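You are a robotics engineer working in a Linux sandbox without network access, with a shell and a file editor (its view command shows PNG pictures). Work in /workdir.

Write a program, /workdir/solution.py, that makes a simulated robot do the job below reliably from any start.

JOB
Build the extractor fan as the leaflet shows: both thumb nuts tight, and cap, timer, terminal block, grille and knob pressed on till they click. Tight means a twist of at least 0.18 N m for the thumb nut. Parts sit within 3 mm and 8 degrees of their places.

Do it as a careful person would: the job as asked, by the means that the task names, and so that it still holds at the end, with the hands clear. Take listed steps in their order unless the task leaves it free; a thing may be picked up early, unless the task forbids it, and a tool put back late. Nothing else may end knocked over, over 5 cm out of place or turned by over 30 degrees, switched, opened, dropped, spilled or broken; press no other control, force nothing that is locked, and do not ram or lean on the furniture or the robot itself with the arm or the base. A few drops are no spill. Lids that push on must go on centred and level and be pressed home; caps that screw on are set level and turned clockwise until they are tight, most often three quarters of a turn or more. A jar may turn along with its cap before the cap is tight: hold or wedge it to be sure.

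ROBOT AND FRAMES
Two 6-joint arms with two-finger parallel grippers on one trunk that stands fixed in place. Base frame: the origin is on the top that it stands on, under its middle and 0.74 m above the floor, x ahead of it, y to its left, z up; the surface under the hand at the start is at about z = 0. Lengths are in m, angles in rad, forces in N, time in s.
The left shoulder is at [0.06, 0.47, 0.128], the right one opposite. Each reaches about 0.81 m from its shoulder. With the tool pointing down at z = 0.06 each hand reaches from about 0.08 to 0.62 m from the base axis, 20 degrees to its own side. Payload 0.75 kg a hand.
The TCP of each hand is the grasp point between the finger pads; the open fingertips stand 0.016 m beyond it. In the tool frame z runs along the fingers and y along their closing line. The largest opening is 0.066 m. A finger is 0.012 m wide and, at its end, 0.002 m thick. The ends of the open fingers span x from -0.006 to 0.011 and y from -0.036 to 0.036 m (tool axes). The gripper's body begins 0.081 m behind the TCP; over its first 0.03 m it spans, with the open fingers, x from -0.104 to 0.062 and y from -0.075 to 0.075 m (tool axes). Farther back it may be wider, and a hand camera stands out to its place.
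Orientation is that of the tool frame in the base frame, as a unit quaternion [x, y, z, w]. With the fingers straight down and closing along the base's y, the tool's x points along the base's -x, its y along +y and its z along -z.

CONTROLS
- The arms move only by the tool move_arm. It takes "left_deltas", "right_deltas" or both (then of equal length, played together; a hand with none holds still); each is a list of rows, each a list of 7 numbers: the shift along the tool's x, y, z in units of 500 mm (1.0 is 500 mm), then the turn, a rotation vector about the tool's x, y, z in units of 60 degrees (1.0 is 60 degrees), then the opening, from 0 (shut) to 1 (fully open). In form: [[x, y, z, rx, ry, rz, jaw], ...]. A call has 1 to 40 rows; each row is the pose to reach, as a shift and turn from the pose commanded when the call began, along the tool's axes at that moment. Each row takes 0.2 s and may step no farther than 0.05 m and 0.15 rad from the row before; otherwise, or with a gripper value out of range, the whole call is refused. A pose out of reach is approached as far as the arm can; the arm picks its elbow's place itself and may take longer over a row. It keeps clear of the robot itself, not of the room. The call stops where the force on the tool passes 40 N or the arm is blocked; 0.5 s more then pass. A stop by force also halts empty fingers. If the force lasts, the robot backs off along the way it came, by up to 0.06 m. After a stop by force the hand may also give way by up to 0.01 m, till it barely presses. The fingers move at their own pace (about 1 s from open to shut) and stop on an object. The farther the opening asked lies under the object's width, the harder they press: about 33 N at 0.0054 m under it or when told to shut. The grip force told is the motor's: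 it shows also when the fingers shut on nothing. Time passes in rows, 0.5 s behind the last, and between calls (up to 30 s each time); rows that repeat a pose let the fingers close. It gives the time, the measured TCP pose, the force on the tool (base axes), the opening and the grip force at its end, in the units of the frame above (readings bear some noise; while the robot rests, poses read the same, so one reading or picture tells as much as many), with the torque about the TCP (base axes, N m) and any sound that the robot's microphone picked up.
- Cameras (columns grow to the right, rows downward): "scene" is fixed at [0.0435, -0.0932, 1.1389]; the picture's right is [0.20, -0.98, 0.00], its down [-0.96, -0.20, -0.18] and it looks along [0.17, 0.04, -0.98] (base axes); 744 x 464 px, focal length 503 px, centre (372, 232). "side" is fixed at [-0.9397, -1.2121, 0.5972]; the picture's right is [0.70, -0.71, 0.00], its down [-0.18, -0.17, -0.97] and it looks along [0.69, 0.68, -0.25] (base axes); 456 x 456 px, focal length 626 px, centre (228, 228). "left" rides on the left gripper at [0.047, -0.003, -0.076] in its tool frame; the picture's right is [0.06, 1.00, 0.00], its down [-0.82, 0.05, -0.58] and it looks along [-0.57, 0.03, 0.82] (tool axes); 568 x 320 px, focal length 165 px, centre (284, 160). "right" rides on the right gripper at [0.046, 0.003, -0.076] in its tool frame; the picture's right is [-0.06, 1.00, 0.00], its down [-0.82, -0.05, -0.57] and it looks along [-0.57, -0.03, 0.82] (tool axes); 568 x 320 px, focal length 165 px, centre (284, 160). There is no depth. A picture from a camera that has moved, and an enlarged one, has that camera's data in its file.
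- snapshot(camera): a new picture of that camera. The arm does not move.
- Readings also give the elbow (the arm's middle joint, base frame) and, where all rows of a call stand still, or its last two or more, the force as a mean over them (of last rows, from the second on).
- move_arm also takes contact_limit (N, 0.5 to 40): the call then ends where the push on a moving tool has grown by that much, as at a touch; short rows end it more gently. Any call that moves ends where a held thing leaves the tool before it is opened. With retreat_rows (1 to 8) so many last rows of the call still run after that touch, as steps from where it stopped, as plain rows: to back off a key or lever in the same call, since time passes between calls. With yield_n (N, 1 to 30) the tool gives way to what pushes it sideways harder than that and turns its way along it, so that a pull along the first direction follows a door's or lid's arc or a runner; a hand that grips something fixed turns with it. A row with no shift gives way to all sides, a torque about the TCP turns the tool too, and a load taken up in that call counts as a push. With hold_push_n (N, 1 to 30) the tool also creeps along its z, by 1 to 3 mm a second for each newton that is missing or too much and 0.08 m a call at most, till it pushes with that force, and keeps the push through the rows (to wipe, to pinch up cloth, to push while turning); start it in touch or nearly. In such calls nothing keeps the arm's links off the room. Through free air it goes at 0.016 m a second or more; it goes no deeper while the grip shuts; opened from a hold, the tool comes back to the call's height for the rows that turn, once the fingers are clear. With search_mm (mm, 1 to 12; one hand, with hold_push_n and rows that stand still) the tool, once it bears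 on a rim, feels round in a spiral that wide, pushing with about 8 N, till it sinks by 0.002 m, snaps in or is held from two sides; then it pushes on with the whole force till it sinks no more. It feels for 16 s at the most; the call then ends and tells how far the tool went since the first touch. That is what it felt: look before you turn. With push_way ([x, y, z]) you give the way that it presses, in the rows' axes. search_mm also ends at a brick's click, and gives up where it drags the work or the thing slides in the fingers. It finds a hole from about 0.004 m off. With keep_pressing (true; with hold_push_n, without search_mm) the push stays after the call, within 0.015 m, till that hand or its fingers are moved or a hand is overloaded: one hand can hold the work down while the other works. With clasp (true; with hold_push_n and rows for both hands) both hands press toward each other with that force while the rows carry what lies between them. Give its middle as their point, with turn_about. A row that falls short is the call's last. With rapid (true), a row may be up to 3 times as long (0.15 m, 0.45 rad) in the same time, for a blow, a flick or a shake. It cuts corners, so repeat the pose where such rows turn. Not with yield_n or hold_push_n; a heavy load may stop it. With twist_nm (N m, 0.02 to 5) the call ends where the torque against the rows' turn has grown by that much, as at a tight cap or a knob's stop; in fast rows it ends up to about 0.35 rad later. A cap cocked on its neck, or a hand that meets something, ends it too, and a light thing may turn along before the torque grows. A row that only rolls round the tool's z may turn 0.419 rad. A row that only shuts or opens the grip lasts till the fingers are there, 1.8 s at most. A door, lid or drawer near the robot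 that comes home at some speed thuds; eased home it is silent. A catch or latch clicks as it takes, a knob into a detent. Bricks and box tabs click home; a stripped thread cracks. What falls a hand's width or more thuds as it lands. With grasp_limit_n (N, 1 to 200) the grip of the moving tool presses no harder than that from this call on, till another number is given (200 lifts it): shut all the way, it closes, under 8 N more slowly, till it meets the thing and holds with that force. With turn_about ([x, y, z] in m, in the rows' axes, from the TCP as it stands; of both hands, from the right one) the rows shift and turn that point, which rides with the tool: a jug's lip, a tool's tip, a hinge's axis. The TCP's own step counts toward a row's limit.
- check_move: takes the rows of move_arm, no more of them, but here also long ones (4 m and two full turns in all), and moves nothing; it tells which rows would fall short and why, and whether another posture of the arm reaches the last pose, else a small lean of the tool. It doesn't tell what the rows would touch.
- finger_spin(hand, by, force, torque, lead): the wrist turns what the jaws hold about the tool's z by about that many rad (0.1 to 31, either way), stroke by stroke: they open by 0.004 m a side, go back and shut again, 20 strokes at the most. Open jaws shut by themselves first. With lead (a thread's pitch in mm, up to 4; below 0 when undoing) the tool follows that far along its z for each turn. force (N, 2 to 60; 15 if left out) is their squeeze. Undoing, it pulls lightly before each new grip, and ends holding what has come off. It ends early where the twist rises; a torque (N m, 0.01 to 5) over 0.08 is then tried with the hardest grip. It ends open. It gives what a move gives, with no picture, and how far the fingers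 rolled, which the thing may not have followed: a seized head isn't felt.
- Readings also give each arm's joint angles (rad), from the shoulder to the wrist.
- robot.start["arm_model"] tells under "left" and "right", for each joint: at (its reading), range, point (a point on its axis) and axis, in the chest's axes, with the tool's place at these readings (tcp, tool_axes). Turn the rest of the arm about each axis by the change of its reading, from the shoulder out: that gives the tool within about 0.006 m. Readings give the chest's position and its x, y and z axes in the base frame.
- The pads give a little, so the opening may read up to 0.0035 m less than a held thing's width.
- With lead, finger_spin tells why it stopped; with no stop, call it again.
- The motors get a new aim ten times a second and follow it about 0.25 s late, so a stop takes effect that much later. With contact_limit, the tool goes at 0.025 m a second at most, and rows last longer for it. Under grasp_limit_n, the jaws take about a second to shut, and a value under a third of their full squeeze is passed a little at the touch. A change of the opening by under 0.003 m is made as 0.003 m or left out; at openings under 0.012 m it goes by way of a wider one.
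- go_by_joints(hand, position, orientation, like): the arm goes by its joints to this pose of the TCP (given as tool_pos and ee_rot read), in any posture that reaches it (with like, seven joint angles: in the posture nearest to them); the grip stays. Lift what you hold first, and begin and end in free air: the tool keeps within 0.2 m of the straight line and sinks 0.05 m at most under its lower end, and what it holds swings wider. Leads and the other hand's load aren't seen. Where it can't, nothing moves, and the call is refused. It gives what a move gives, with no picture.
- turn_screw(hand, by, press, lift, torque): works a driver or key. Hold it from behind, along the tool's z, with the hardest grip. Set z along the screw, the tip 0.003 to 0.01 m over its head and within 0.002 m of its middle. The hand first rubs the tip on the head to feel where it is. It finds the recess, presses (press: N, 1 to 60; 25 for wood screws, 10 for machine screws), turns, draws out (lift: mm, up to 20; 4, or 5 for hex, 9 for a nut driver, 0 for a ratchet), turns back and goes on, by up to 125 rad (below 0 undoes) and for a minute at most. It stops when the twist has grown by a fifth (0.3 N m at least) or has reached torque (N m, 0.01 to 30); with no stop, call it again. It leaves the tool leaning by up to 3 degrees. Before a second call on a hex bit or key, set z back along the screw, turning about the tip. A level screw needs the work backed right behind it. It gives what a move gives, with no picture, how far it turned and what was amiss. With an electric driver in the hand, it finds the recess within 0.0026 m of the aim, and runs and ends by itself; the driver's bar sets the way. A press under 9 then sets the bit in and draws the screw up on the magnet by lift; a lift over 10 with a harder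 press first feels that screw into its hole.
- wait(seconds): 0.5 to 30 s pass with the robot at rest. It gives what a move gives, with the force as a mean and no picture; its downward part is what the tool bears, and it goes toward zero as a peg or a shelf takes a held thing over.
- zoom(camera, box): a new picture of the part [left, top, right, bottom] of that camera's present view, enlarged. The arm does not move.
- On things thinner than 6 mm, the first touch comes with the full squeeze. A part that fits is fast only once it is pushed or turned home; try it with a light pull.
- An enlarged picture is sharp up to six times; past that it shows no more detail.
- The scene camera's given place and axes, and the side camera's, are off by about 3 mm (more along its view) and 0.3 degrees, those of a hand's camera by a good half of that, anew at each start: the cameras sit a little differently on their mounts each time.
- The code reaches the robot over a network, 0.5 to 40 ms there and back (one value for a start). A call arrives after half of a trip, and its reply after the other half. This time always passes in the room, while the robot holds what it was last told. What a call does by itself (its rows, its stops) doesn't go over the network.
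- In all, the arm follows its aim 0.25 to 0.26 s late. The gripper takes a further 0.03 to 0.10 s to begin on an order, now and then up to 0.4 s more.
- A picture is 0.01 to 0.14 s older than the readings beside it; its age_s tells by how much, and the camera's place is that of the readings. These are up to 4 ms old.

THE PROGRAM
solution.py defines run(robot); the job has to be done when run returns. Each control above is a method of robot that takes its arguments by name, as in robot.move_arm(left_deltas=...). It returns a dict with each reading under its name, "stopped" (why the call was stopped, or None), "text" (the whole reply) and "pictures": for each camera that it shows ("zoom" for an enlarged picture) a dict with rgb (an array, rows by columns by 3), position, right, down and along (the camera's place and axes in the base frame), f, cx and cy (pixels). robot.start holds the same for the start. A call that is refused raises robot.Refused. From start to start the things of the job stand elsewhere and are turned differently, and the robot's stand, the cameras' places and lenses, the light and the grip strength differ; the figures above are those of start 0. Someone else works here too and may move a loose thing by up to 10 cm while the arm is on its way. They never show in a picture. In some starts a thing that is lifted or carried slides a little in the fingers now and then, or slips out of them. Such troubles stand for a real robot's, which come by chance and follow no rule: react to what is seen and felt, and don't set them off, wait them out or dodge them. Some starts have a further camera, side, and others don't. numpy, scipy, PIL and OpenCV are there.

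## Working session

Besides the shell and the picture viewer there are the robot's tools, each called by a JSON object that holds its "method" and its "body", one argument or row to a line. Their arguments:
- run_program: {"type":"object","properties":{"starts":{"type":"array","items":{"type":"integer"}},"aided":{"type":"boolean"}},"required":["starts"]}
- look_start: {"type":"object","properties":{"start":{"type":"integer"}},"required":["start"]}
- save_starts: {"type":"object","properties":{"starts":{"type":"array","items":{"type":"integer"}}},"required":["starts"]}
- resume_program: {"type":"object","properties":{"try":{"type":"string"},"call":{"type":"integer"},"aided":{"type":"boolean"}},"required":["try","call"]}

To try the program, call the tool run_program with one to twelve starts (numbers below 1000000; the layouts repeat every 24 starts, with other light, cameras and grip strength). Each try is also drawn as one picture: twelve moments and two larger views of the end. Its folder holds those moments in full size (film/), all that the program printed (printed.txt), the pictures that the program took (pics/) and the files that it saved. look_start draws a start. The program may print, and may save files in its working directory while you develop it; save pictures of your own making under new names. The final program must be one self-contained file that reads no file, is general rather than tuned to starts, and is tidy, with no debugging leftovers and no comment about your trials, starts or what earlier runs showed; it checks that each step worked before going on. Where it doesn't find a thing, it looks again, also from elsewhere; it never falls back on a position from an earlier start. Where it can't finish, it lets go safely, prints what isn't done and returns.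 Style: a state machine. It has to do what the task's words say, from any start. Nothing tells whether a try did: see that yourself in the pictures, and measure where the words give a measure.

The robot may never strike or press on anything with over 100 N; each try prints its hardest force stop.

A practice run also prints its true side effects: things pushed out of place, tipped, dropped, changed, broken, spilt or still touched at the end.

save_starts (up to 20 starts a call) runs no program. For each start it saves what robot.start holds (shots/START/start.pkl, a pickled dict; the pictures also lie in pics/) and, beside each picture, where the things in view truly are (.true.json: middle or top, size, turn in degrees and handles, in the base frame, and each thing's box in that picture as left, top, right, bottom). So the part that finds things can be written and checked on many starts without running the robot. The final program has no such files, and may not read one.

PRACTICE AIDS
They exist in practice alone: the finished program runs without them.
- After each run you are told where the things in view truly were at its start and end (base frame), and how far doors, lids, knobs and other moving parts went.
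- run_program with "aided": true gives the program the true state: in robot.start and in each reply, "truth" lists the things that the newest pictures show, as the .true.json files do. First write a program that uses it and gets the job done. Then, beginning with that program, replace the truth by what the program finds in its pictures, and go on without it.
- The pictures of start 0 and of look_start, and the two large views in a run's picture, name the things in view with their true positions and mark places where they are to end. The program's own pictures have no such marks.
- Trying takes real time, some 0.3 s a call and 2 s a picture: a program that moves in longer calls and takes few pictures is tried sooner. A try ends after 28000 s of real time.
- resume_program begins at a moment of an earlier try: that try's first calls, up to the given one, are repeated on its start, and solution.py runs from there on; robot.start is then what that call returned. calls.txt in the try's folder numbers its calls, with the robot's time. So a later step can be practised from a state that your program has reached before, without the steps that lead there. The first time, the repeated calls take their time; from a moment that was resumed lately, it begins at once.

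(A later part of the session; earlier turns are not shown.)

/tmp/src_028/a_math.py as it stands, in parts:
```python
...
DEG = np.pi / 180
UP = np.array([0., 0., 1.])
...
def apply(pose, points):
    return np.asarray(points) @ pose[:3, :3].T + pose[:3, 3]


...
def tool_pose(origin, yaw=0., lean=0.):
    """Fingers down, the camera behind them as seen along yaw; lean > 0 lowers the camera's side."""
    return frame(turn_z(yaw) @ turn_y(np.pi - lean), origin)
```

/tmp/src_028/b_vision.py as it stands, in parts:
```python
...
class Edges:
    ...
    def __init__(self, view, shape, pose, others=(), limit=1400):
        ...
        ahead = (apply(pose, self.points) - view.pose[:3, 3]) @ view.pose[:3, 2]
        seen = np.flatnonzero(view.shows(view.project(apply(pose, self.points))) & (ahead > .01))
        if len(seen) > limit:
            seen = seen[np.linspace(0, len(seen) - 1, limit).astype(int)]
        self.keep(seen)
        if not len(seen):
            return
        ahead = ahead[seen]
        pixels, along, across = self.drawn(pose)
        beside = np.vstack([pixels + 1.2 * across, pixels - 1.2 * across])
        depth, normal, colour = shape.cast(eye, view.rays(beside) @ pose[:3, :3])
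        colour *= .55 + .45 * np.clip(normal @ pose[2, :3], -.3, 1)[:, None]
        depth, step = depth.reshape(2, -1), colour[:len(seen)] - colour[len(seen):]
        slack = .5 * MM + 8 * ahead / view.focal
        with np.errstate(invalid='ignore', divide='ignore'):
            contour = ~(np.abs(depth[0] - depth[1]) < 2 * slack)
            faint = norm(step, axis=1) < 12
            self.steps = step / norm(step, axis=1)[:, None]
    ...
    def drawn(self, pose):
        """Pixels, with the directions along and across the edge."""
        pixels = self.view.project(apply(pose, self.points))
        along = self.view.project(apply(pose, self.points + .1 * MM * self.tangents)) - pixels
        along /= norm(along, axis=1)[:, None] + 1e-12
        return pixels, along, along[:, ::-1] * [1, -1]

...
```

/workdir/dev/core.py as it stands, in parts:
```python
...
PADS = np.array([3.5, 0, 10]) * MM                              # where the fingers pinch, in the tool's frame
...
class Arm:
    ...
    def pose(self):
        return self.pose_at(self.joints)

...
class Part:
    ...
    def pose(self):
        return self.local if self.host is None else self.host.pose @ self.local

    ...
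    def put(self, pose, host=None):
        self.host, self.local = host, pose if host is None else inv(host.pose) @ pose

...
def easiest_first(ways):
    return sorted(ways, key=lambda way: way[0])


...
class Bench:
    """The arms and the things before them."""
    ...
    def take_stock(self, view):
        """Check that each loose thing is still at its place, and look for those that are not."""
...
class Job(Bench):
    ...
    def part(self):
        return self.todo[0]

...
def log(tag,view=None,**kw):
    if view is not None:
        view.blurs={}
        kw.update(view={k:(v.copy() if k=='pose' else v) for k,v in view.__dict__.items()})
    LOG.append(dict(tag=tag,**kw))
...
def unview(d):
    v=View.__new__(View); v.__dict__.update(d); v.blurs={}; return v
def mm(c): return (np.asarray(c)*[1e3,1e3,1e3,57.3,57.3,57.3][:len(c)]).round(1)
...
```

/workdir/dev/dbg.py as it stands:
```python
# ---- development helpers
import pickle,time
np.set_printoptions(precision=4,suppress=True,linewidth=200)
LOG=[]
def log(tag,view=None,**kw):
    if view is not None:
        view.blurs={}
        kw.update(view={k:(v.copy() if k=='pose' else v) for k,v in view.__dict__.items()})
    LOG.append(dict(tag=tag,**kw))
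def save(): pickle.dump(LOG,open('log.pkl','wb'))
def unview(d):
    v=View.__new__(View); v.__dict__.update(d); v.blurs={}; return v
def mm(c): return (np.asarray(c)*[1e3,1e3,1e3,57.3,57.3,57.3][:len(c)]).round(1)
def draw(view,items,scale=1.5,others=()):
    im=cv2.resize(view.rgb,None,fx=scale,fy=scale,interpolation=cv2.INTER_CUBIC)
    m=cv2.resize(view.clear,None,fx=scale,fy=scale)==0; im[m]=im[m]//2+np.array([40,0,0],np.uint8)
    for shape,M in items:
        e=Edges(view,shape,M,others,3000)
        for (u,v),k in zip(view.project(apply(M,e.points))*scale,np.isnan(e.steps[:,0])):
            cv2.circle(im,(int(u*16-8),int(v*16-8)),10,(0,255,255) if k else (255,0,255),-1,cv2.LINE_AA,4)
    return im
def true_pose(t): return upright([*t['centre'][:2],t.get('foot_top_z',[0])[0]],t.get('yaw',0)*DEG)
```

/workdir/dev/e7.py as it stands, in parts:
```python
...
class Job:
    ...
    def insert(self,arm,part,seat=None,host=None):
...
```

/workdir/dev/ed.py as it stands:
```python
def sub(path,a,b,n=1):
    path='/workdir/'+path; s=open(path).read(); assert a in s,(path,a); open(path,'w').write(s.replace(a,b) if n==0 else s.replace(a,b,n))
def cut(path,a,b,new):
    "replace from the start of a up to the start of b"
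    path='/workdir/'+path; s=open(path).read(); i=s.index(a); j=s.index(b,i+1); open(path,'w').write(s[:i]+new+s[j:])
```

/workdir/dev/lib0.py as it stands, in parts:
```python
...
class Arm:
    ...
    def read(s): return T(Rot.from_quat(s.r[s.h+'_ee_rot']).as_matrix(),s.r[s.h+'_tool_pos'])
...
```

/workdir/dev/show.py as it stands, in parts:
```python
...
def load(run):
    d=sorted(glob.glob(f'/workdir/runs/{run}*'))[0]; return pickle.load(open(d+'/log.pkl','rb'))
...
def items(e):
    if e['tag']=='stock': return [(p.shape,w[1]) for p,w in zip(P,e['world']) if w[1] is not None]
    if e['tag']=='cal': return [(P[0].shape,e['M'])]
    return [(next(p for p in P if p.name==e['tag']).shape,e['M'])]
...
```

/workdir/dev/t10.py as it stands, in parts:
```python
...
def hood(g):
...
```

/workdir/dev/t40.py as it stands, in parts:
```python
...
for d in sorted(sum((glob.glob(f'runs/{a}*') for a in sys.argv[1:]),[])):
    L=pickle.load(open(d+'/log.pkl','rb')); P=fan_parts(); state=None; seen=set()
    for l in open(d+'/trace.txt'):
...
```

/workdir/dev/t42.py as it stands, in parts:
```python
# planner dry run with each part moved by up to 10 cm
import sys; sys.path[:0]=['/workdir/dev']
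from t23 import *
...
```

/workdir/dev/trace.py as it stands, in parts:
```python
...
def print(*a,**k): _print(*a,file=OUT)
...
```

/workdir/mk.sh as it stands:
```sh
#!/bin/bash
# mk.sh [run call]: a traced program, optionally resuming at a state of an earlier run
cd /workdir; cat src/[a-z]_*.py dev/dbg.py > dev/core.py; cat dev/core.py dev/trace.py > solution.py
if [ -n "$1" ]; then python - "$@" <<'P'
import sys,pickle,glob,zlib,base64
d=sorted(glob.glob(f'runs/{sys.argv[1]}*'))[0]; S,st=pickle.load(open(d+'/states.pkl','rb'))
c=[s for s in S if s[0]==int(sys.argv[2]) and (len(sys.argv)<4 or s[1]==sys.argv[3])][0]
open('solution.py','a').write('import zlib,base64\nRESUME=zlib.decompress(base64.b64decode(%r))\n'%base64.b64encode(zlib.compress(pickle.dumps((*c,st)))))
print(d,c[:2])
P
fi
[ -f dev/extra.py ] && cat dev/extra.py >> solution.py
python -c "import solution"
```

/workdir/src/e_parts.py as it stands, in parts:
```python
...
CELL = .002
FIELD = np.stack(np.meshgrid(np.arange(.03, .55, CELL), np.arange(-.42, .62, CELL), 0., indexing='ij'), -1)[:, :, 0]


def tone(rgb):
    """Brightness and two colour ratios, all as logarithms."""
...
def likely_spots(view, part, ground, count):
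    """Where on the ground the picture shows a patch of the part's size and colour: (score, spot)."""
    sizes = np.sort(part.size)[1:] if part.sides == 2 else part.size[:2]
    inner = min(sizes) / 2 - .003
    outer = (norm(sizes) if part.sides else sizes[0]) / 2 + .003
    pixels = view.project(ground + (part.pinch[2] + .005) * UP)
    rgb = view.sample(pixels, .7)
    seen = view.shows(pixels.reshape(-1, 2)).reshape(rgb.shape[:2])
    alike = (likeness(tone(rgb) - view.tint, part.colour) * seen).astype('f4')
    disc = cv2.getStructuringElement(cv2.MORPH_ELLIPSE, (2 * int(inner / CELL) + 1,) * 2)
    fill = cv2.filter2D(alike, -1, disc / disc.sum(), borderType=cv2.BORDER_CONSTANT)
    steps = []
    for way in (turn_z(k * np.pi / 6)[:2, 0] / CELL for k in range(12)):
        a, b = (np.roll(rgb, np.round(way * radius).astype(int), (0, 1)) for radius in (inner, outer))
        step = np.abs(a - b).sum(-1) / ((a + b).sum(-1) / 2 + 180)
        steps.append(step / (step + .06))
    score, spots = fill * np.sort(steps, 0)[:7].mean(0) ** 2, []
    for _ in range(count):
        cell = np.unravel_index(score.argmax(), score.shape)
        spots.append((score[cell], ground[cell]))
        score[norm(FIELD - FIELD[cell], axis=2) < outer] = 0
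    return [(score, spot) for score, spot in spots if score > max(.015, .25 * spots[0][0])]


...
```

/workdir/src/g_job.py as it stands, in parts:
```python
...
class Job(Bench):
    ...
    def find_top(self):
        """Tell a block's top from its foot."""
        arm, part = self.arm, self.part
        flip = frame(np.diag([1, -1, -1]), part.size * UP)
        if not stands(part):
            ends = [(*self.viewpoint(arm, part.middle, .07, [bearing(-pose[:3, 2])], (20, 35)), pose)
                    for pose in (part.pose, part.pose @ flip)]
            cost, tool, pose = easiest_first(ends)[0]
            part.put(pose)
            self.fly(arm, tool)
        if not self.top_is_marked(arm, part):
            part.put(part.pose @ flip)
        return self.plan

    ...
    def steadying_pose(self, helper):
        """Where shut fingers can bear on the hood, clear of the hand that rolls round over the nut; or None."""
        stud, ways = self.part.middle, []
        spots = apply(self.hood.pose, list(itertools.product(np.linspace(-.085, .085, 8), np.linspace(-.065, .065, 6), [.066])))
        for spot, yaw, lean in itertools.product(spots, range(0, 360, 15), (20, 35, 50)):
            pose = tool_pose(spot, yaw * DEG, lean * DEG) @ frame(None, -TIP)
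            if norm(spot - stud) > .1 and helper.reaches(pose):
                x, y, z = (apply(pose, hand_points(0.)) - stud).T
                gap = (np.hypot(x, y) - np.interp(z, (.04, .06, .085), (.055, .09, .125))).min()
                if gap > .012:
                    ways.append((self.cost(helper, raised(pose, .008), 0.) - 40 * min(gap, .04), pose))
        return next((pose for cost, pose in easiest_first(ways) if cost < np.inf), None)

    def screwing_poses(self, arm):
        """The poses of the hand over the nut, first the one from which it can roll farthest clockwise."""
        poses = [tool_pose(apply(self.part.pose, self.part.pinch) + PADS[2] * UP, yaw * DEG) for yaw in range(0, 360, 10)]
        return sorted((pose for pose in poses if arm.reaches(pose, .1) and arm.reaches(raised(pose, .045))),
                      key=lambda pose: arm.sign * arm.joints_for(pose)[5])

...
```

```bash
cd /workdir; cat > dev/t43.py <<'P'
# finder candidates on the logged first stock pictures
import sys; sys.path[:0]=['/workdir/dev']
import core, pickle, glob, cv2
from core import *
class R0:
    class Refused(Exception): pass
def unpack(d):
    v=unview(dict(d)); v.rgb=cv2.imdecode(d['rgb'],1); v.clear=cv2.imdecode(d['clear'],0); return v
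_s=core.search
def search(view,part,*a,**k):
    r=_s(view,part,*a,**k)
    if part.name==sys.argv[2]: print(part.name,[('%.2f'%s,mm(p[:2,3]).round().tolist()) for s,p in r])
    return r
core.search=search
d=sorted(glob.glob(f'runs/{sys.argv[1]}*'))[0]; L=pickle.load(open(d+'/log.pkl','rb')); S,st=pickle.load(open(d+'/states.pkl','rb'))
for i in map(int,sys.argv[3:]):
    r=R0(); r.start=st; B=Bench(r); e=L[i]
    for p,(n,M,h) in zip(B.parts+B.trays,e['was']):
        if M is not None and p.name!=sys.argv[2]: p.put(M)
    B.take_stock(unpack(e['view']))
P
./mk.sh; python dev/t43.py 036_start51 capacitor 0 9 14 23 77
```

```text
capacitor [('0.24', [523.0, -65.0]), ('0.22', [521.0, 121.0]), ('0.18', [524.0, 111.0]), ('0.18', [524.0, 255.0]), ('0.15', [524.0, 238.0])]
capacitor [('0.23', [525.0, -61.0]), ('0.21', [522.0, 124.0]), ('0.18', [522.0, 258.0]), ('0.18', [524.0, 115.0]), ('0.16', [522.0, 242.0])]
capacitor [('0.24', [525.0, -61.0]), ('0.22', [522.0, 124.0]), ('0.17', [522.0, 259.0]), ('0.17', [523.0, 115.0]), ('0.15', [523.0, 242.0])]
capacitor [('0.28', [46.0, -13.0]), ('0.23', [525.0, -61.0]), ('0.21', [522.0, 124.0]), ('0.18', [523.0, 115.0]), ('0.15', [522.0, 242.0])]
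capacitor [('0.23', [525.0, -61.0]), ('0.21', [521.0, 124.0]), ('0.18', [522.0, 259.0]), ('0.18', [523.0, 115.0]), ('0.16', [523.0, 242.0])]
```

```bash
cd /workdir; python - <<'P'
import json,glob,re
for s in range(20):
    T=json.load(open(f'shots/{s}/pics/000_scene.true.json')); T=T if isinstance(T,list) else T['things']
    L=[t for t in T if 'leaf' in t['name'].lower()]
    mx=max((t['centre'][0],t['name']) for t in T if 'leaf' not in t['name'].lower() and 'tray' not in t['name'] and 'centre' in t and t['centre'][2]<.1)
    print(s,[{k:v for k,v in t.items() if k in('centre','size','turn_deg')} for t in L],mx)
P
grep -h "stock.*\[(" runs/03[2-6]*/trace.txt | grep -v None | sed 's/ *stock [0-9]* //' | sort | uniq | head -70
```

```text
0 [] (0.426, 'fan motor')
1 [] (0.44, 'spinner cap')
2 [] (0.42, 'fan motor')
3 [] (0.414, 'fan motor')
4 [] (0.421, 'fan motor')
5 [] (0.439, 'fan motor')
6 [] (0.42, 'fan motor')
7 [] (0.42, 'fan motor')
8 [] (0.425, 'fan motor')
9 [] (0.435, 'spinner cap')
10 [] (0.421, 'impeller')
11 [] (0.432, 'fan motor')
12 [] (0.416, 'fan motor')
13 [] (0.43, 'timer module')
14 [] (0.431, 'fan motor')
15 [] (0.42, 'fan motor')
16 [] (0.42, 'fan motor')
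17 [] (0.42, 'fan motor')
18 [] (0.42, 'fan motor')
19 [] (0.454, 'spinner cap')
[('back plate', [280.0, 90.0]), ('motor', [303.0, 88.0]), ('impeller', [303.0, 88.0]), ('cap', [303.0, 88.0]), ('terminal block', [217.0, 130.0]), ('capacitor', [214.0, 98.0]), ('timer', [210.0, 54.0]), ('hood', [279.0, 89.0]), ('thumb nut', [205.0, 159.0])]
[('back plate', [288.0, 94.0]), ('motor', [311.0, 90.0]), ('impeller', [311.0, 90.0]), ('cap', [311.0, 90.0]), ('terminal block', [228.0, 138.0]), ('capacitor', [223.0, 107.0]), ('timer', [215.0, 63.0]), ('hood', [287.0, 93.0]), ('thumb nut', [218.0, 169.0])]
[('back plate', [303.0, 88.0]), ('motor', [320.0, 71.0]), ('impeller', [319.0, 71.0]), ('cap', [320.0, 71.0]), ('terminal block', [282.0, 159.0]), ('capacitor', [260.0, 137.0]), ('timer', [227.0, 107.0]), ('hood', [302.0, 88.0]), ('thumb nut', [292.0, 189.0])]
[('back plate', [309.0, 105.0]), ('motor', [320.0, 85.0]), ('impeller', [320.0, 84.0]), ('cap', [320.0, 84.0]), ('terminal block', [308.0, 179.0]), ('capacitor', [280.0, 164.0]), ('timer', [241.0, 144.0]), ('hood', [308.0, 105.0]), ('thumb nut', [327.0, 206.0]), ('knob', [331.0, 336.0])]
[('back plate', [310.0, 95.0]), ('motor', [333.0, 89.0]), ('impeller', [333.0, 88.0]), ('cap', [333.0, 88.0]), ('terminal block', [257.0, 146.0]), ('capacitor', [248.0, 116.0]), ('timer', [235.0, 73.0]), ('hood', [310.0, 94.0]), ('thumb nut', [261.0, 174.0])]
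[('back plate', [316.0, 110.0]), ('motor', [326.0, 88.0]), ('impeller', [326.0, 88.0]), ('cap', [326.0, 88.0]), ('terminal block', [321.0, 184.0]), ('capacitor', [292.0, 171.0]), ('timer', [251.0, 154.0]), ('hood', [316.0, 110.0]), ('thumb nut', [341.0, 209.0])]
[('back plate', [319.0, 118.0]), ('motor', [329.0, 97.0]), ('impeller', [329.0, 97.0]), ('cap', [329.0, 97.0]), ('terminal block', [324.0, 192.0]), ('capacitor', [295.0, 179.0]), ('timer', [254.0, 162.0]), ('hood', [318.0, 118.0]), ('thumb nut', [344.0, 218.0]), ('knob', [331.0, 347.0])]
[('cap', [411.0, 431.0])]
[('grille', [370.0, 411.0])]
[('impeller', [365.0, 408.0])]
[('impeller', [373.0, 449.0])]
[('impeller', [394.0, 457.0])]
[('timer', [302.0, 312.0])]
```

```bash
cd /workdir; cat > dev/t44.py <<'P'
# finder candidates for the capacitor on the saved starts
import sys,json,time; sys.path[:0]=['/workdir/dev']
from core import *
import core
class R0:
    class Refused(Exception): pass
_s=core.search
def search(view,part,*a,**k):
    r=_s(view,part,*a,**k)
    far=[('%.2f'%s,mm(p[:2,3]).round().tolist()) for s,p in r if p[0,3]>.47]
    if far: print('  ',part.name,'best %.2f'%r[0][0],far)
    return r
core.search=search
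for s in map(int,sys.argv[1:]):
    print(s); r=R0(); r.start=pickle.load(open(f'/workdir/shots/{s}/start.pkl','rb')); B=Bench(r); B.take_stock(B.scene)
P
(python dev/t44.py 0 1 2 3 4 5 6 7 8 9 > /tmp/a.txt & python dev/t44.py 10 11 12 13 14 15 16 17 18 19 > /tmp/b.txt; wait); cat /tmp/a.txt /tmp/b.txt | cut -c1-200
```

```text
0
   motor best 0.62 [('0.20', [537.0, -98.0]), ('0.18', [531.0, 63.0]), ('0.15', [535.0, 30.0])]
   thumb nut best 0.74 [('0.31', [528.0, 549.0])]
   thumb nut best 0.55 [('0.33', [543.0, 580.0]), ('0.31', [528.0, 549.0])]
   capacitor best 0.71 [('0.17', [516.0, 126.0])]
1
2
   motor best 0.57 [('0.08', [536.0, 604.0])]
3
   thumb nut best 0.67 [('0.31', [492.0, 594.0])]
   thumb nut best 0.63 [('0.31', [492.0, 594.0])]
   capacitor best 0.64 [('0.25', [548.0, 110.0]), ('0.23', [498.0, -77.0]), ('0.13', [526.0, 118.0]), ('0.00', [486.0, -96.0])]
4
   motor best 0.52 [('0.15', [541.0, 609.0]), ('0.11', [540.0, 29.0])]
5
   motor best 0.66 [('0.20', [549.0, -14.0]), ('0.15', [548.0, 26.0])]
   capacitor best 0.86 [('0.21', [539.0, 196.0])]
6
   motor best 0.65 [('0.18', [538.0, -48.0]), ('0.17', [536.0, 266.0])]
   thumb nut best 0.78 [('0.19', [539.0, 464.0])]
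   thumb nut best 0.71 [('0.19', [539.0, 464.0])]
7
8
   back plate best 0.59 [('0.10', [494.0, 51.0])]
   motor best 0.55 [('0.14', [525.0, -38.0])]
   capacitor best 0.61 [('0.19', [528.0, -48.0]), ('0.15', [528.0, -19.0]), ('0.14', [528.0, 151.0])]
9
   thumb nut best 0.64 [('0.21', [536.0, 534.0])]
   thumb nut best 0.47 [('0.21', [536.0, 534.0])]
   capacitor best 0.65 [('0.15', [529.0, 101.0]), ('0.14', [527.0, 237.0])]
10
   motor best 0.49 [('0.13', [542.0, -99.0]), ('0.10', [542.0, 29.0])]
   thumb nut best 0.38 [('0.22', [508.0, 494.0]), ('0.21', [510.0, 520.0])]
   thumb nut best 0.36 [('0.22', [508.0, 494.0]), ('0.21', [510.0, 520.0]), ('0.17', [524.0, 527.0])]
   capacitor best 0.55 [('0.22', [506.0, 488.0]), ('0.22', [502.0, 512.0])]
11
   capacitor best 0.50 [('0.14', [538.0, 23.0]), ('0.14', [543.0, -82.0])]
12
   motor best 0.56 [('0.13', [547.0, 20.0]), ('0.10', [530.0, 272.0])]
   capacitor best 0.74 [('0.18', [531.0, 191.0])]
13
   capacitor best 0.57 [('0.19', [521.0, 109.0]), ('0.18', [523.0, -74.0])]
14
   motor best 0.64 [('0.15', [531.0, -102.0]), ('0.13', [544.0, 26.0])]
   capacitor best 0.80 [('0.20', [533.0, 195.0]), ('0.16', [523.0, 112.0]), ('0.11', [521.0, 102.0])]
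15
   back plate best 0.55 [('0.15', [532.0, 519.0])]
   impeller best 0.53 [('0.16', [495.0, 492.0])]
   motor best 0.57 [('0.16', [534.0, 267.0]), ('0.15', [523.0, -104.0]), ('0.15', [534.0, 154.0]), ('0.13', [538.0, 8.0])]
   thumb nut best 0.72 [('0.31', [508.0, 462.0]), ('0.26', [483.0, 342.0])]
   thumb nut best 0.71 [('0.31', [508.0, 462.0]), ('0.26', [483.0, 342.0])]
   capacitor best 0.82 [('0.43', [479.0, 588.0]), ('0.30', [476.0, 436.0])]
16
   motor best 0.64 [('0.16', [545.0, -88.0])]
   capacitor best 0.72 [('0.18', [525.0, -59.0])]
17
   motor best 0.64 [('0.20', [539.0, 124.0]), ('0.18', [547.0, -10.0]), ('0.17', [538.0, 284.0]), ('0.17', [541.0, -96.0])]
   thumb nut best 0.70 [('0.35', [473.0, 603.0])]
   thumb nut best 0.61 [('0.35', [473.0, 603.0]), ('0.23', [527.0, 524.0])]
   capacitor best 0.77 [('0.19', [520.0, 123.0])]
18
   impeller best 0.70 [('0.14', [505.0, 510.0])]
   motor best 0.59 [('0.17', [542.0, -88.0]), ('0.15', [538.0, 220.0]), ('0.14', [534.0, 74.0]), ('0.12', [539.0, 40.0])]
   thumb nut best 0.70 [('0.44', [511.0, 538.0]), ('0.41', [535.0, 544.0])]
   thumb nut best 0.51 [('0.44', [511.0, 538.0]), ('0.41', [535.0, 544.0])]
19
   motor best 0.65 [('0.16', [537.0, 60.0]), ('0.14', [537.0, 31.0])]
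   capacitor best 0.79 [('0.30', [534.0, 289.0]), ('0.19', [518.0, 83.0]), ('0.18', [518.0, 113.0]), ('0.18', [518.0, 120.0])]
```

```bash
cd /workdir; python - <<'P'
import sys; sys.path.insert(0,'dev')
from ed import *
sub('src/e_parts.py',"""indexing='ij'), -1)[:, :, 0]
""","""indexing='ij'), -1)[:, :, 0]
# How likely a part is at each place: less so toward the leaflet, whose print looks like parts, and not in the mast.
PLAUSIBLE = np.interp(FIELD[..., 0], (.47, .52), (1, .15)) * (norm(FIELD, axis=2) > .06)
""")
sub('src/e_parts.py',"score, spots = fill * np.sort(steps, 0)[:7].mean(0) ** 2, []","score, spots = PLAUSIBLE * fill * np.sort(steps, 0)[:7].mean(0) ** 2, []")
P
./mk.sh; python dev/t43.py 036_start51 capacitor 0 9 14 23 77; (python dev/t21.py 0 1 2 3 4 5 6 7 8 9 > /tmp/a.txt & python dev/t21.py 10 11 12 13 14 15 16 17 18 19 > /tmp/b.txt; wait); cat /tmp/a.txt /tmp/b.txt | cut -c1-200
```

```text
capacitor [('0.31', [168.0, 356.0]), ('0.08', [353.0, -34.0]), ('0.07', [295.0, -33.0]), ('0.07', [234.0, -33.0]), ('0.04', [36.0, 352.0])]
capacitor [('0.33', [165.0, 353.0]), ('0.08', [202.0, -129.0]), ('0.08', [301.0, -33.0])]
capacitor [('0.28', [165.0, 355.0]), ('0.08', [202.0, -130.0]), ('0.07', [200.0, -122.0]), ('0.07', [304.0, -37.0]), ('0.05', [217.0, -46.0])]
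capacitor [('0.28', [165.0, 355.0]), ('0.08', [202.0, -129.0]), ('0.07', [295.0, -33.0]), ('0.07', [363.0, -32.0]), ('0.07', [236.0, -33.0])]
capacitor [('0.30', [165.0, 354.0]), ('0.08', [202.0, -129.0]), ('0.08', [416.0, -32.0]), ('0.08', [301.0, -33.0]), ('0.06', [220.0, -46.0])]
 0 13s back:52/9 moto:62 impe:65 cap:71 term:67 capa:71 time:57/28 hood:73/22 thum:74/28 thum:55/28 filt:48/21 knob:53 gril:75 gree:48 blue:-
 1 13s back:29 moto:52/10 impe:34 cap:66 term:57 capa:41/16 time:50/16 hood:57/16 thum:39 thum:28/13 filt:40/10 knob:49 gril:53 gree:- blue:-
 2 13s back:37/8 moto:57 impe:27 cap:60 term:39 capa:58/16 time:39/20 hood:60/16 thum:50 thum:38/17 filt:54 knob:45 gril:63 gree:- blue:-
 3 14s back:55/9 moto:62 impe:73 cap:75 term:70 capa:64/19 time:73/27 hood:68/20 thum:67/27 thum:63/27 filt:48/16 knob:56 gril:67 gree:- blue:-
 4 15s back:32 moto:52 impe:23 cap:56 term:57 capa:51/15 time:45/22 hood:55/20 thum:30/12 thum:28/12 filt:37/15 knob:36 gril:58 gree:- blue:-
 5 17s back:54/9 moto:66 impe:77 cap:78 term:68 capa:86 time:58/33 hood:72/20 thum:80/21 thum:65/21 filt:59/16 knob:58 gril:71 gree:- blue:-
 6 15s back:51/11 moto:65 impe:67 cap:72 term:46 capa:84/42 time:65/31 hood:67/24 thum:78/26 thum:71/26 filt:62/13 knob:52 gril:74 gree:- blue:-
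 7 12s back:56 moto:63 impe:72 cap:71 term:65 capa:66/27 time:65/28 hood:69/21 thum:78/24 thum:77/24 filt:53/20 knob:54 gril:68 gree:57 blue:-
 8 12s back:59 moto:0/55!! impe:68 cap:77 term:65 capa:61 time:52/27 hood:69/19 thum:71/20 thum:63/20 filt:63/17 knob:53 gril:73 gree:- blue:-
 9 15s back:54 moto:62 impe:70 cap:70 term:66 capa:65 time:64/29 hood:71/17 thum:64/24 thum:47/24 filt:62/19 knob:66 gril:75 gree:- blue:-
10 15s back:36/13 moto:49 impe:0/8!! cap:65 term:58 capa:55/15 time:43/18 hood:59/16 thum:38/14 thum:36/14 filt:47 knob:47 gril:54 gree:- blue:-
11 12s back:49 moto:58 impe:57 cap:73 term:67 capa:50 time:54/25 hood:65/16 thum:60 thum:58/16 filt:55/16 knob:56 gril:65 gree:- blue:-
12 14s back:52/11 moto:56 impe:63 cap:72 term:64 capa:74 time:58/30 hood:73/25 thum:77/27 thum:74/27 filt:52/17 knob:64 gril:74 gree:- blue:-
13 14s back:43/15 moto:69 impe:48 cap:70 term:70 capa:57/14 time:28/25 hood:61/24 thum:60/21 thum:54/21 filt:45/23 knob:42 gril:61 gree:49 blue:-
14 15s back:53 moto:64 impe:75 cap:74 term:71 capa:80 time:57/31 hood:69/17 thum:73/21 thum:57/21 filt:64/14 knob:56 gril:75 gree:34 blue:-
15 16s back:55/11 moto:57/15 impe:53 cap:72 term:70 capa:82/41 time:60/30 hood:66/20 thum:72/26 thum:71/26 filt:51/15 knob:50 gril:69/9 gree:- blue:-
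16 15s back:56/12 moto:64 impe:70 cap:70 term:72 capa:72 time:70/29 hood:71/23 thum:74/30 thum:74/30 filt:51/20 knob:55 gril:70 gree:- blue:-
17 14s back:53/13 moto:64 impe:69 cap:72 term:70 capa:77/32 time:72/22 hood:52/18 thum:70/34 thum:61/34 filt:62/12 knob:62 gril:63 gree:37 blue:-
18 17s back:50/11 moto:59 impe:70 cap:75 term:73 capa:80 time:68/32 hood:69/18 thum:70/34 thum:51/34 filt:48/22 knob:63 gril:77 gree:- blue:-
19 14s back:50/10 moto:65 impe:69 cap:70 term:70 capa:79 time:71/30 hood:72/22 thum:76/13 thum:74/13 filt:55/19 knob:53 gril:72 gree:- blue:-
```

```bash
cd /workdir; ls -d runs/*start8 runs/*start10; grep -m6 -E "rec .* (motor|impeller)|stock" $(ls -d runs/*start8 | tail -1)/trace.txt; python - <<'P'
import json
T=json.load(open('shots/8/pics/000_scene.true.json')); T=T if isinstance(T,list) else T['things']
print([t for t in T if 'motor' in t['name']])
import sys; sys.path[:0]=['dev']
from core import *
class R0:
    class Refused(Exception): pass
r=R0(); r.start=pickle.load(open('shots/8/start.pkl','rb')); B=Bench(r); B.take_stock(B.scene); print(B.parts[1].pose[:3,3], B.parts[1].middle)
P
```

```text
runs/029_start10
runs/031_start8
    stock 0 []
    stock 9 []
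    stock 14 []
    stock 23 []
    rec 24 motor 1 [('0.81', 'c0.85', [0.0, -0.0, 1.0])] [-1.9 -3.5 -4.2]
    stock 49 []
[{'name': 'fan motor', 'centre': [0.425, 0.335, 0.03], 'size': [0.042, 0.042, 0.051], 'yaw': -89.0, 'tilt': 0, 'foot_top_z': [0.004, 0.055], 'box': [403, 104, 424, 128]}]
[0.4302 0.3527 0.004 ] [0.4302 0.3527 0.0295]
```

```bash
cd /workdir; cat src/[a-z]_*.py > /tmp/final.py; awk 'length>120{print FILENAME": "FNR": "length}' src/*.py; python -m pyflakes /tmp/final.py 2>&1 | head; python - <<'P'
import ast,re
s=open('/tmp/final.py').read(); t=ast.parse(s)
names=set()
for n in ast.walk(t):
    if isinstance(n,(ast.FunctionDef,ast.ClassDef)): names.add(n.name)
    if isinstance(n,ast.Attribute) and isinstance(n.ctx,ast.Store): names.add(n.attr)
for n in t.body:
    if isinstance(n,ast.Assign):
        for x in ast.walk(n.targets[0]):
            if isinstance(x,ast.Name): names.add(x.id)
for n in sorted(names):
    c=len(re.findall(r'\b'+n+r'\b',s))
    if c<2: print('unused',n)
# unused locals / args
for f in ast.walk(t):
    if isinstance(f,ast.FunctionDef):
        st={x.id for x in ast.walk(f) if isinstance(x,ast.Name) and isinstance(x.ctx,ast.Store)}|{a.arg for a in f.args.args}
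        ld={x.id for x in ast.walk(f) if isinstance(x,ast.Name) and isinstance(x.ctx,ast.Load)}
        u=st-ld-{'_','self'}
        if u: print(f.name,u)
P
head -5 /tmp/final.py; wc /tmp/final.py
```

```text
src/g_job.py: 379: 128
src/g_job.py: 391: 122
python3.13: No module named pyflakes
unused __len__
__init__ {'along'}
find_top {'cost'}
import contextlib
import functools
import itertools

import cv2
 1905 11688 93887 /tmp/final.py
```

```bash
cd /workdir; python - <<'P'
import sys; sys.path.insert(0,'dev')
from ed import *
sub('src/g_job.py',"""        spots = apply(self.hood.pose, list(itertools.product(np.linspace(-.085, .085, 8), np.linspace(-.065, .065, 6), [.066])))
        for spot, yaw, lean in itertools.product(spots, range(0, 360, 15), (20, 35, 50)):
""","""        top = list(itertools.product(np.linspace(-.085, .085, 8), np.linspace(-.065, .065, 6), [.066]))
        for spot, yaw, lean in itertools.product(apply(self.hood.pose, top), range(0, 360, 15), (20, 35, 50)):
""")
sub('src/g_job.py',"""        poses = [tool_pose(apply(self.part.pose, self.part.pinch) + PADS[2] * UP, yaw * DEG) for yaw in range(0, 360, 10)]
""","""        point = apply(self.part.pose, self.part.pinch) + PADS[2] * UP
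        poses = [tool_pose(point, yaw * DEG) for yaw in range(0, 360, 10)]
""")
sub('src/g_job.py',"cost, tool, pose = easiest_first(ends)[0]","_, tool, pose = easiest_first(ends)[0]")
sub('src/b_vision.py',"""        pixels, along, across = self.drawn(pose)
        beside""","""        pixels, _, across = self.drawn(pose)
        beside""")
s=open('src/a_math.py').read()
open('src/a_math.py','w').write('''"""Builds the extractor fan, part by part in the leaflet's order.

Parts are found by fitting models of their edges to the pictures. Each arm first calibrates itself by looking at
the back plate; then a state machine (Job) fetches each part, feels it into its seat, and checks how it sits.
"""
'''+s)
P
./mk.sh
```

```text
(no output)
```

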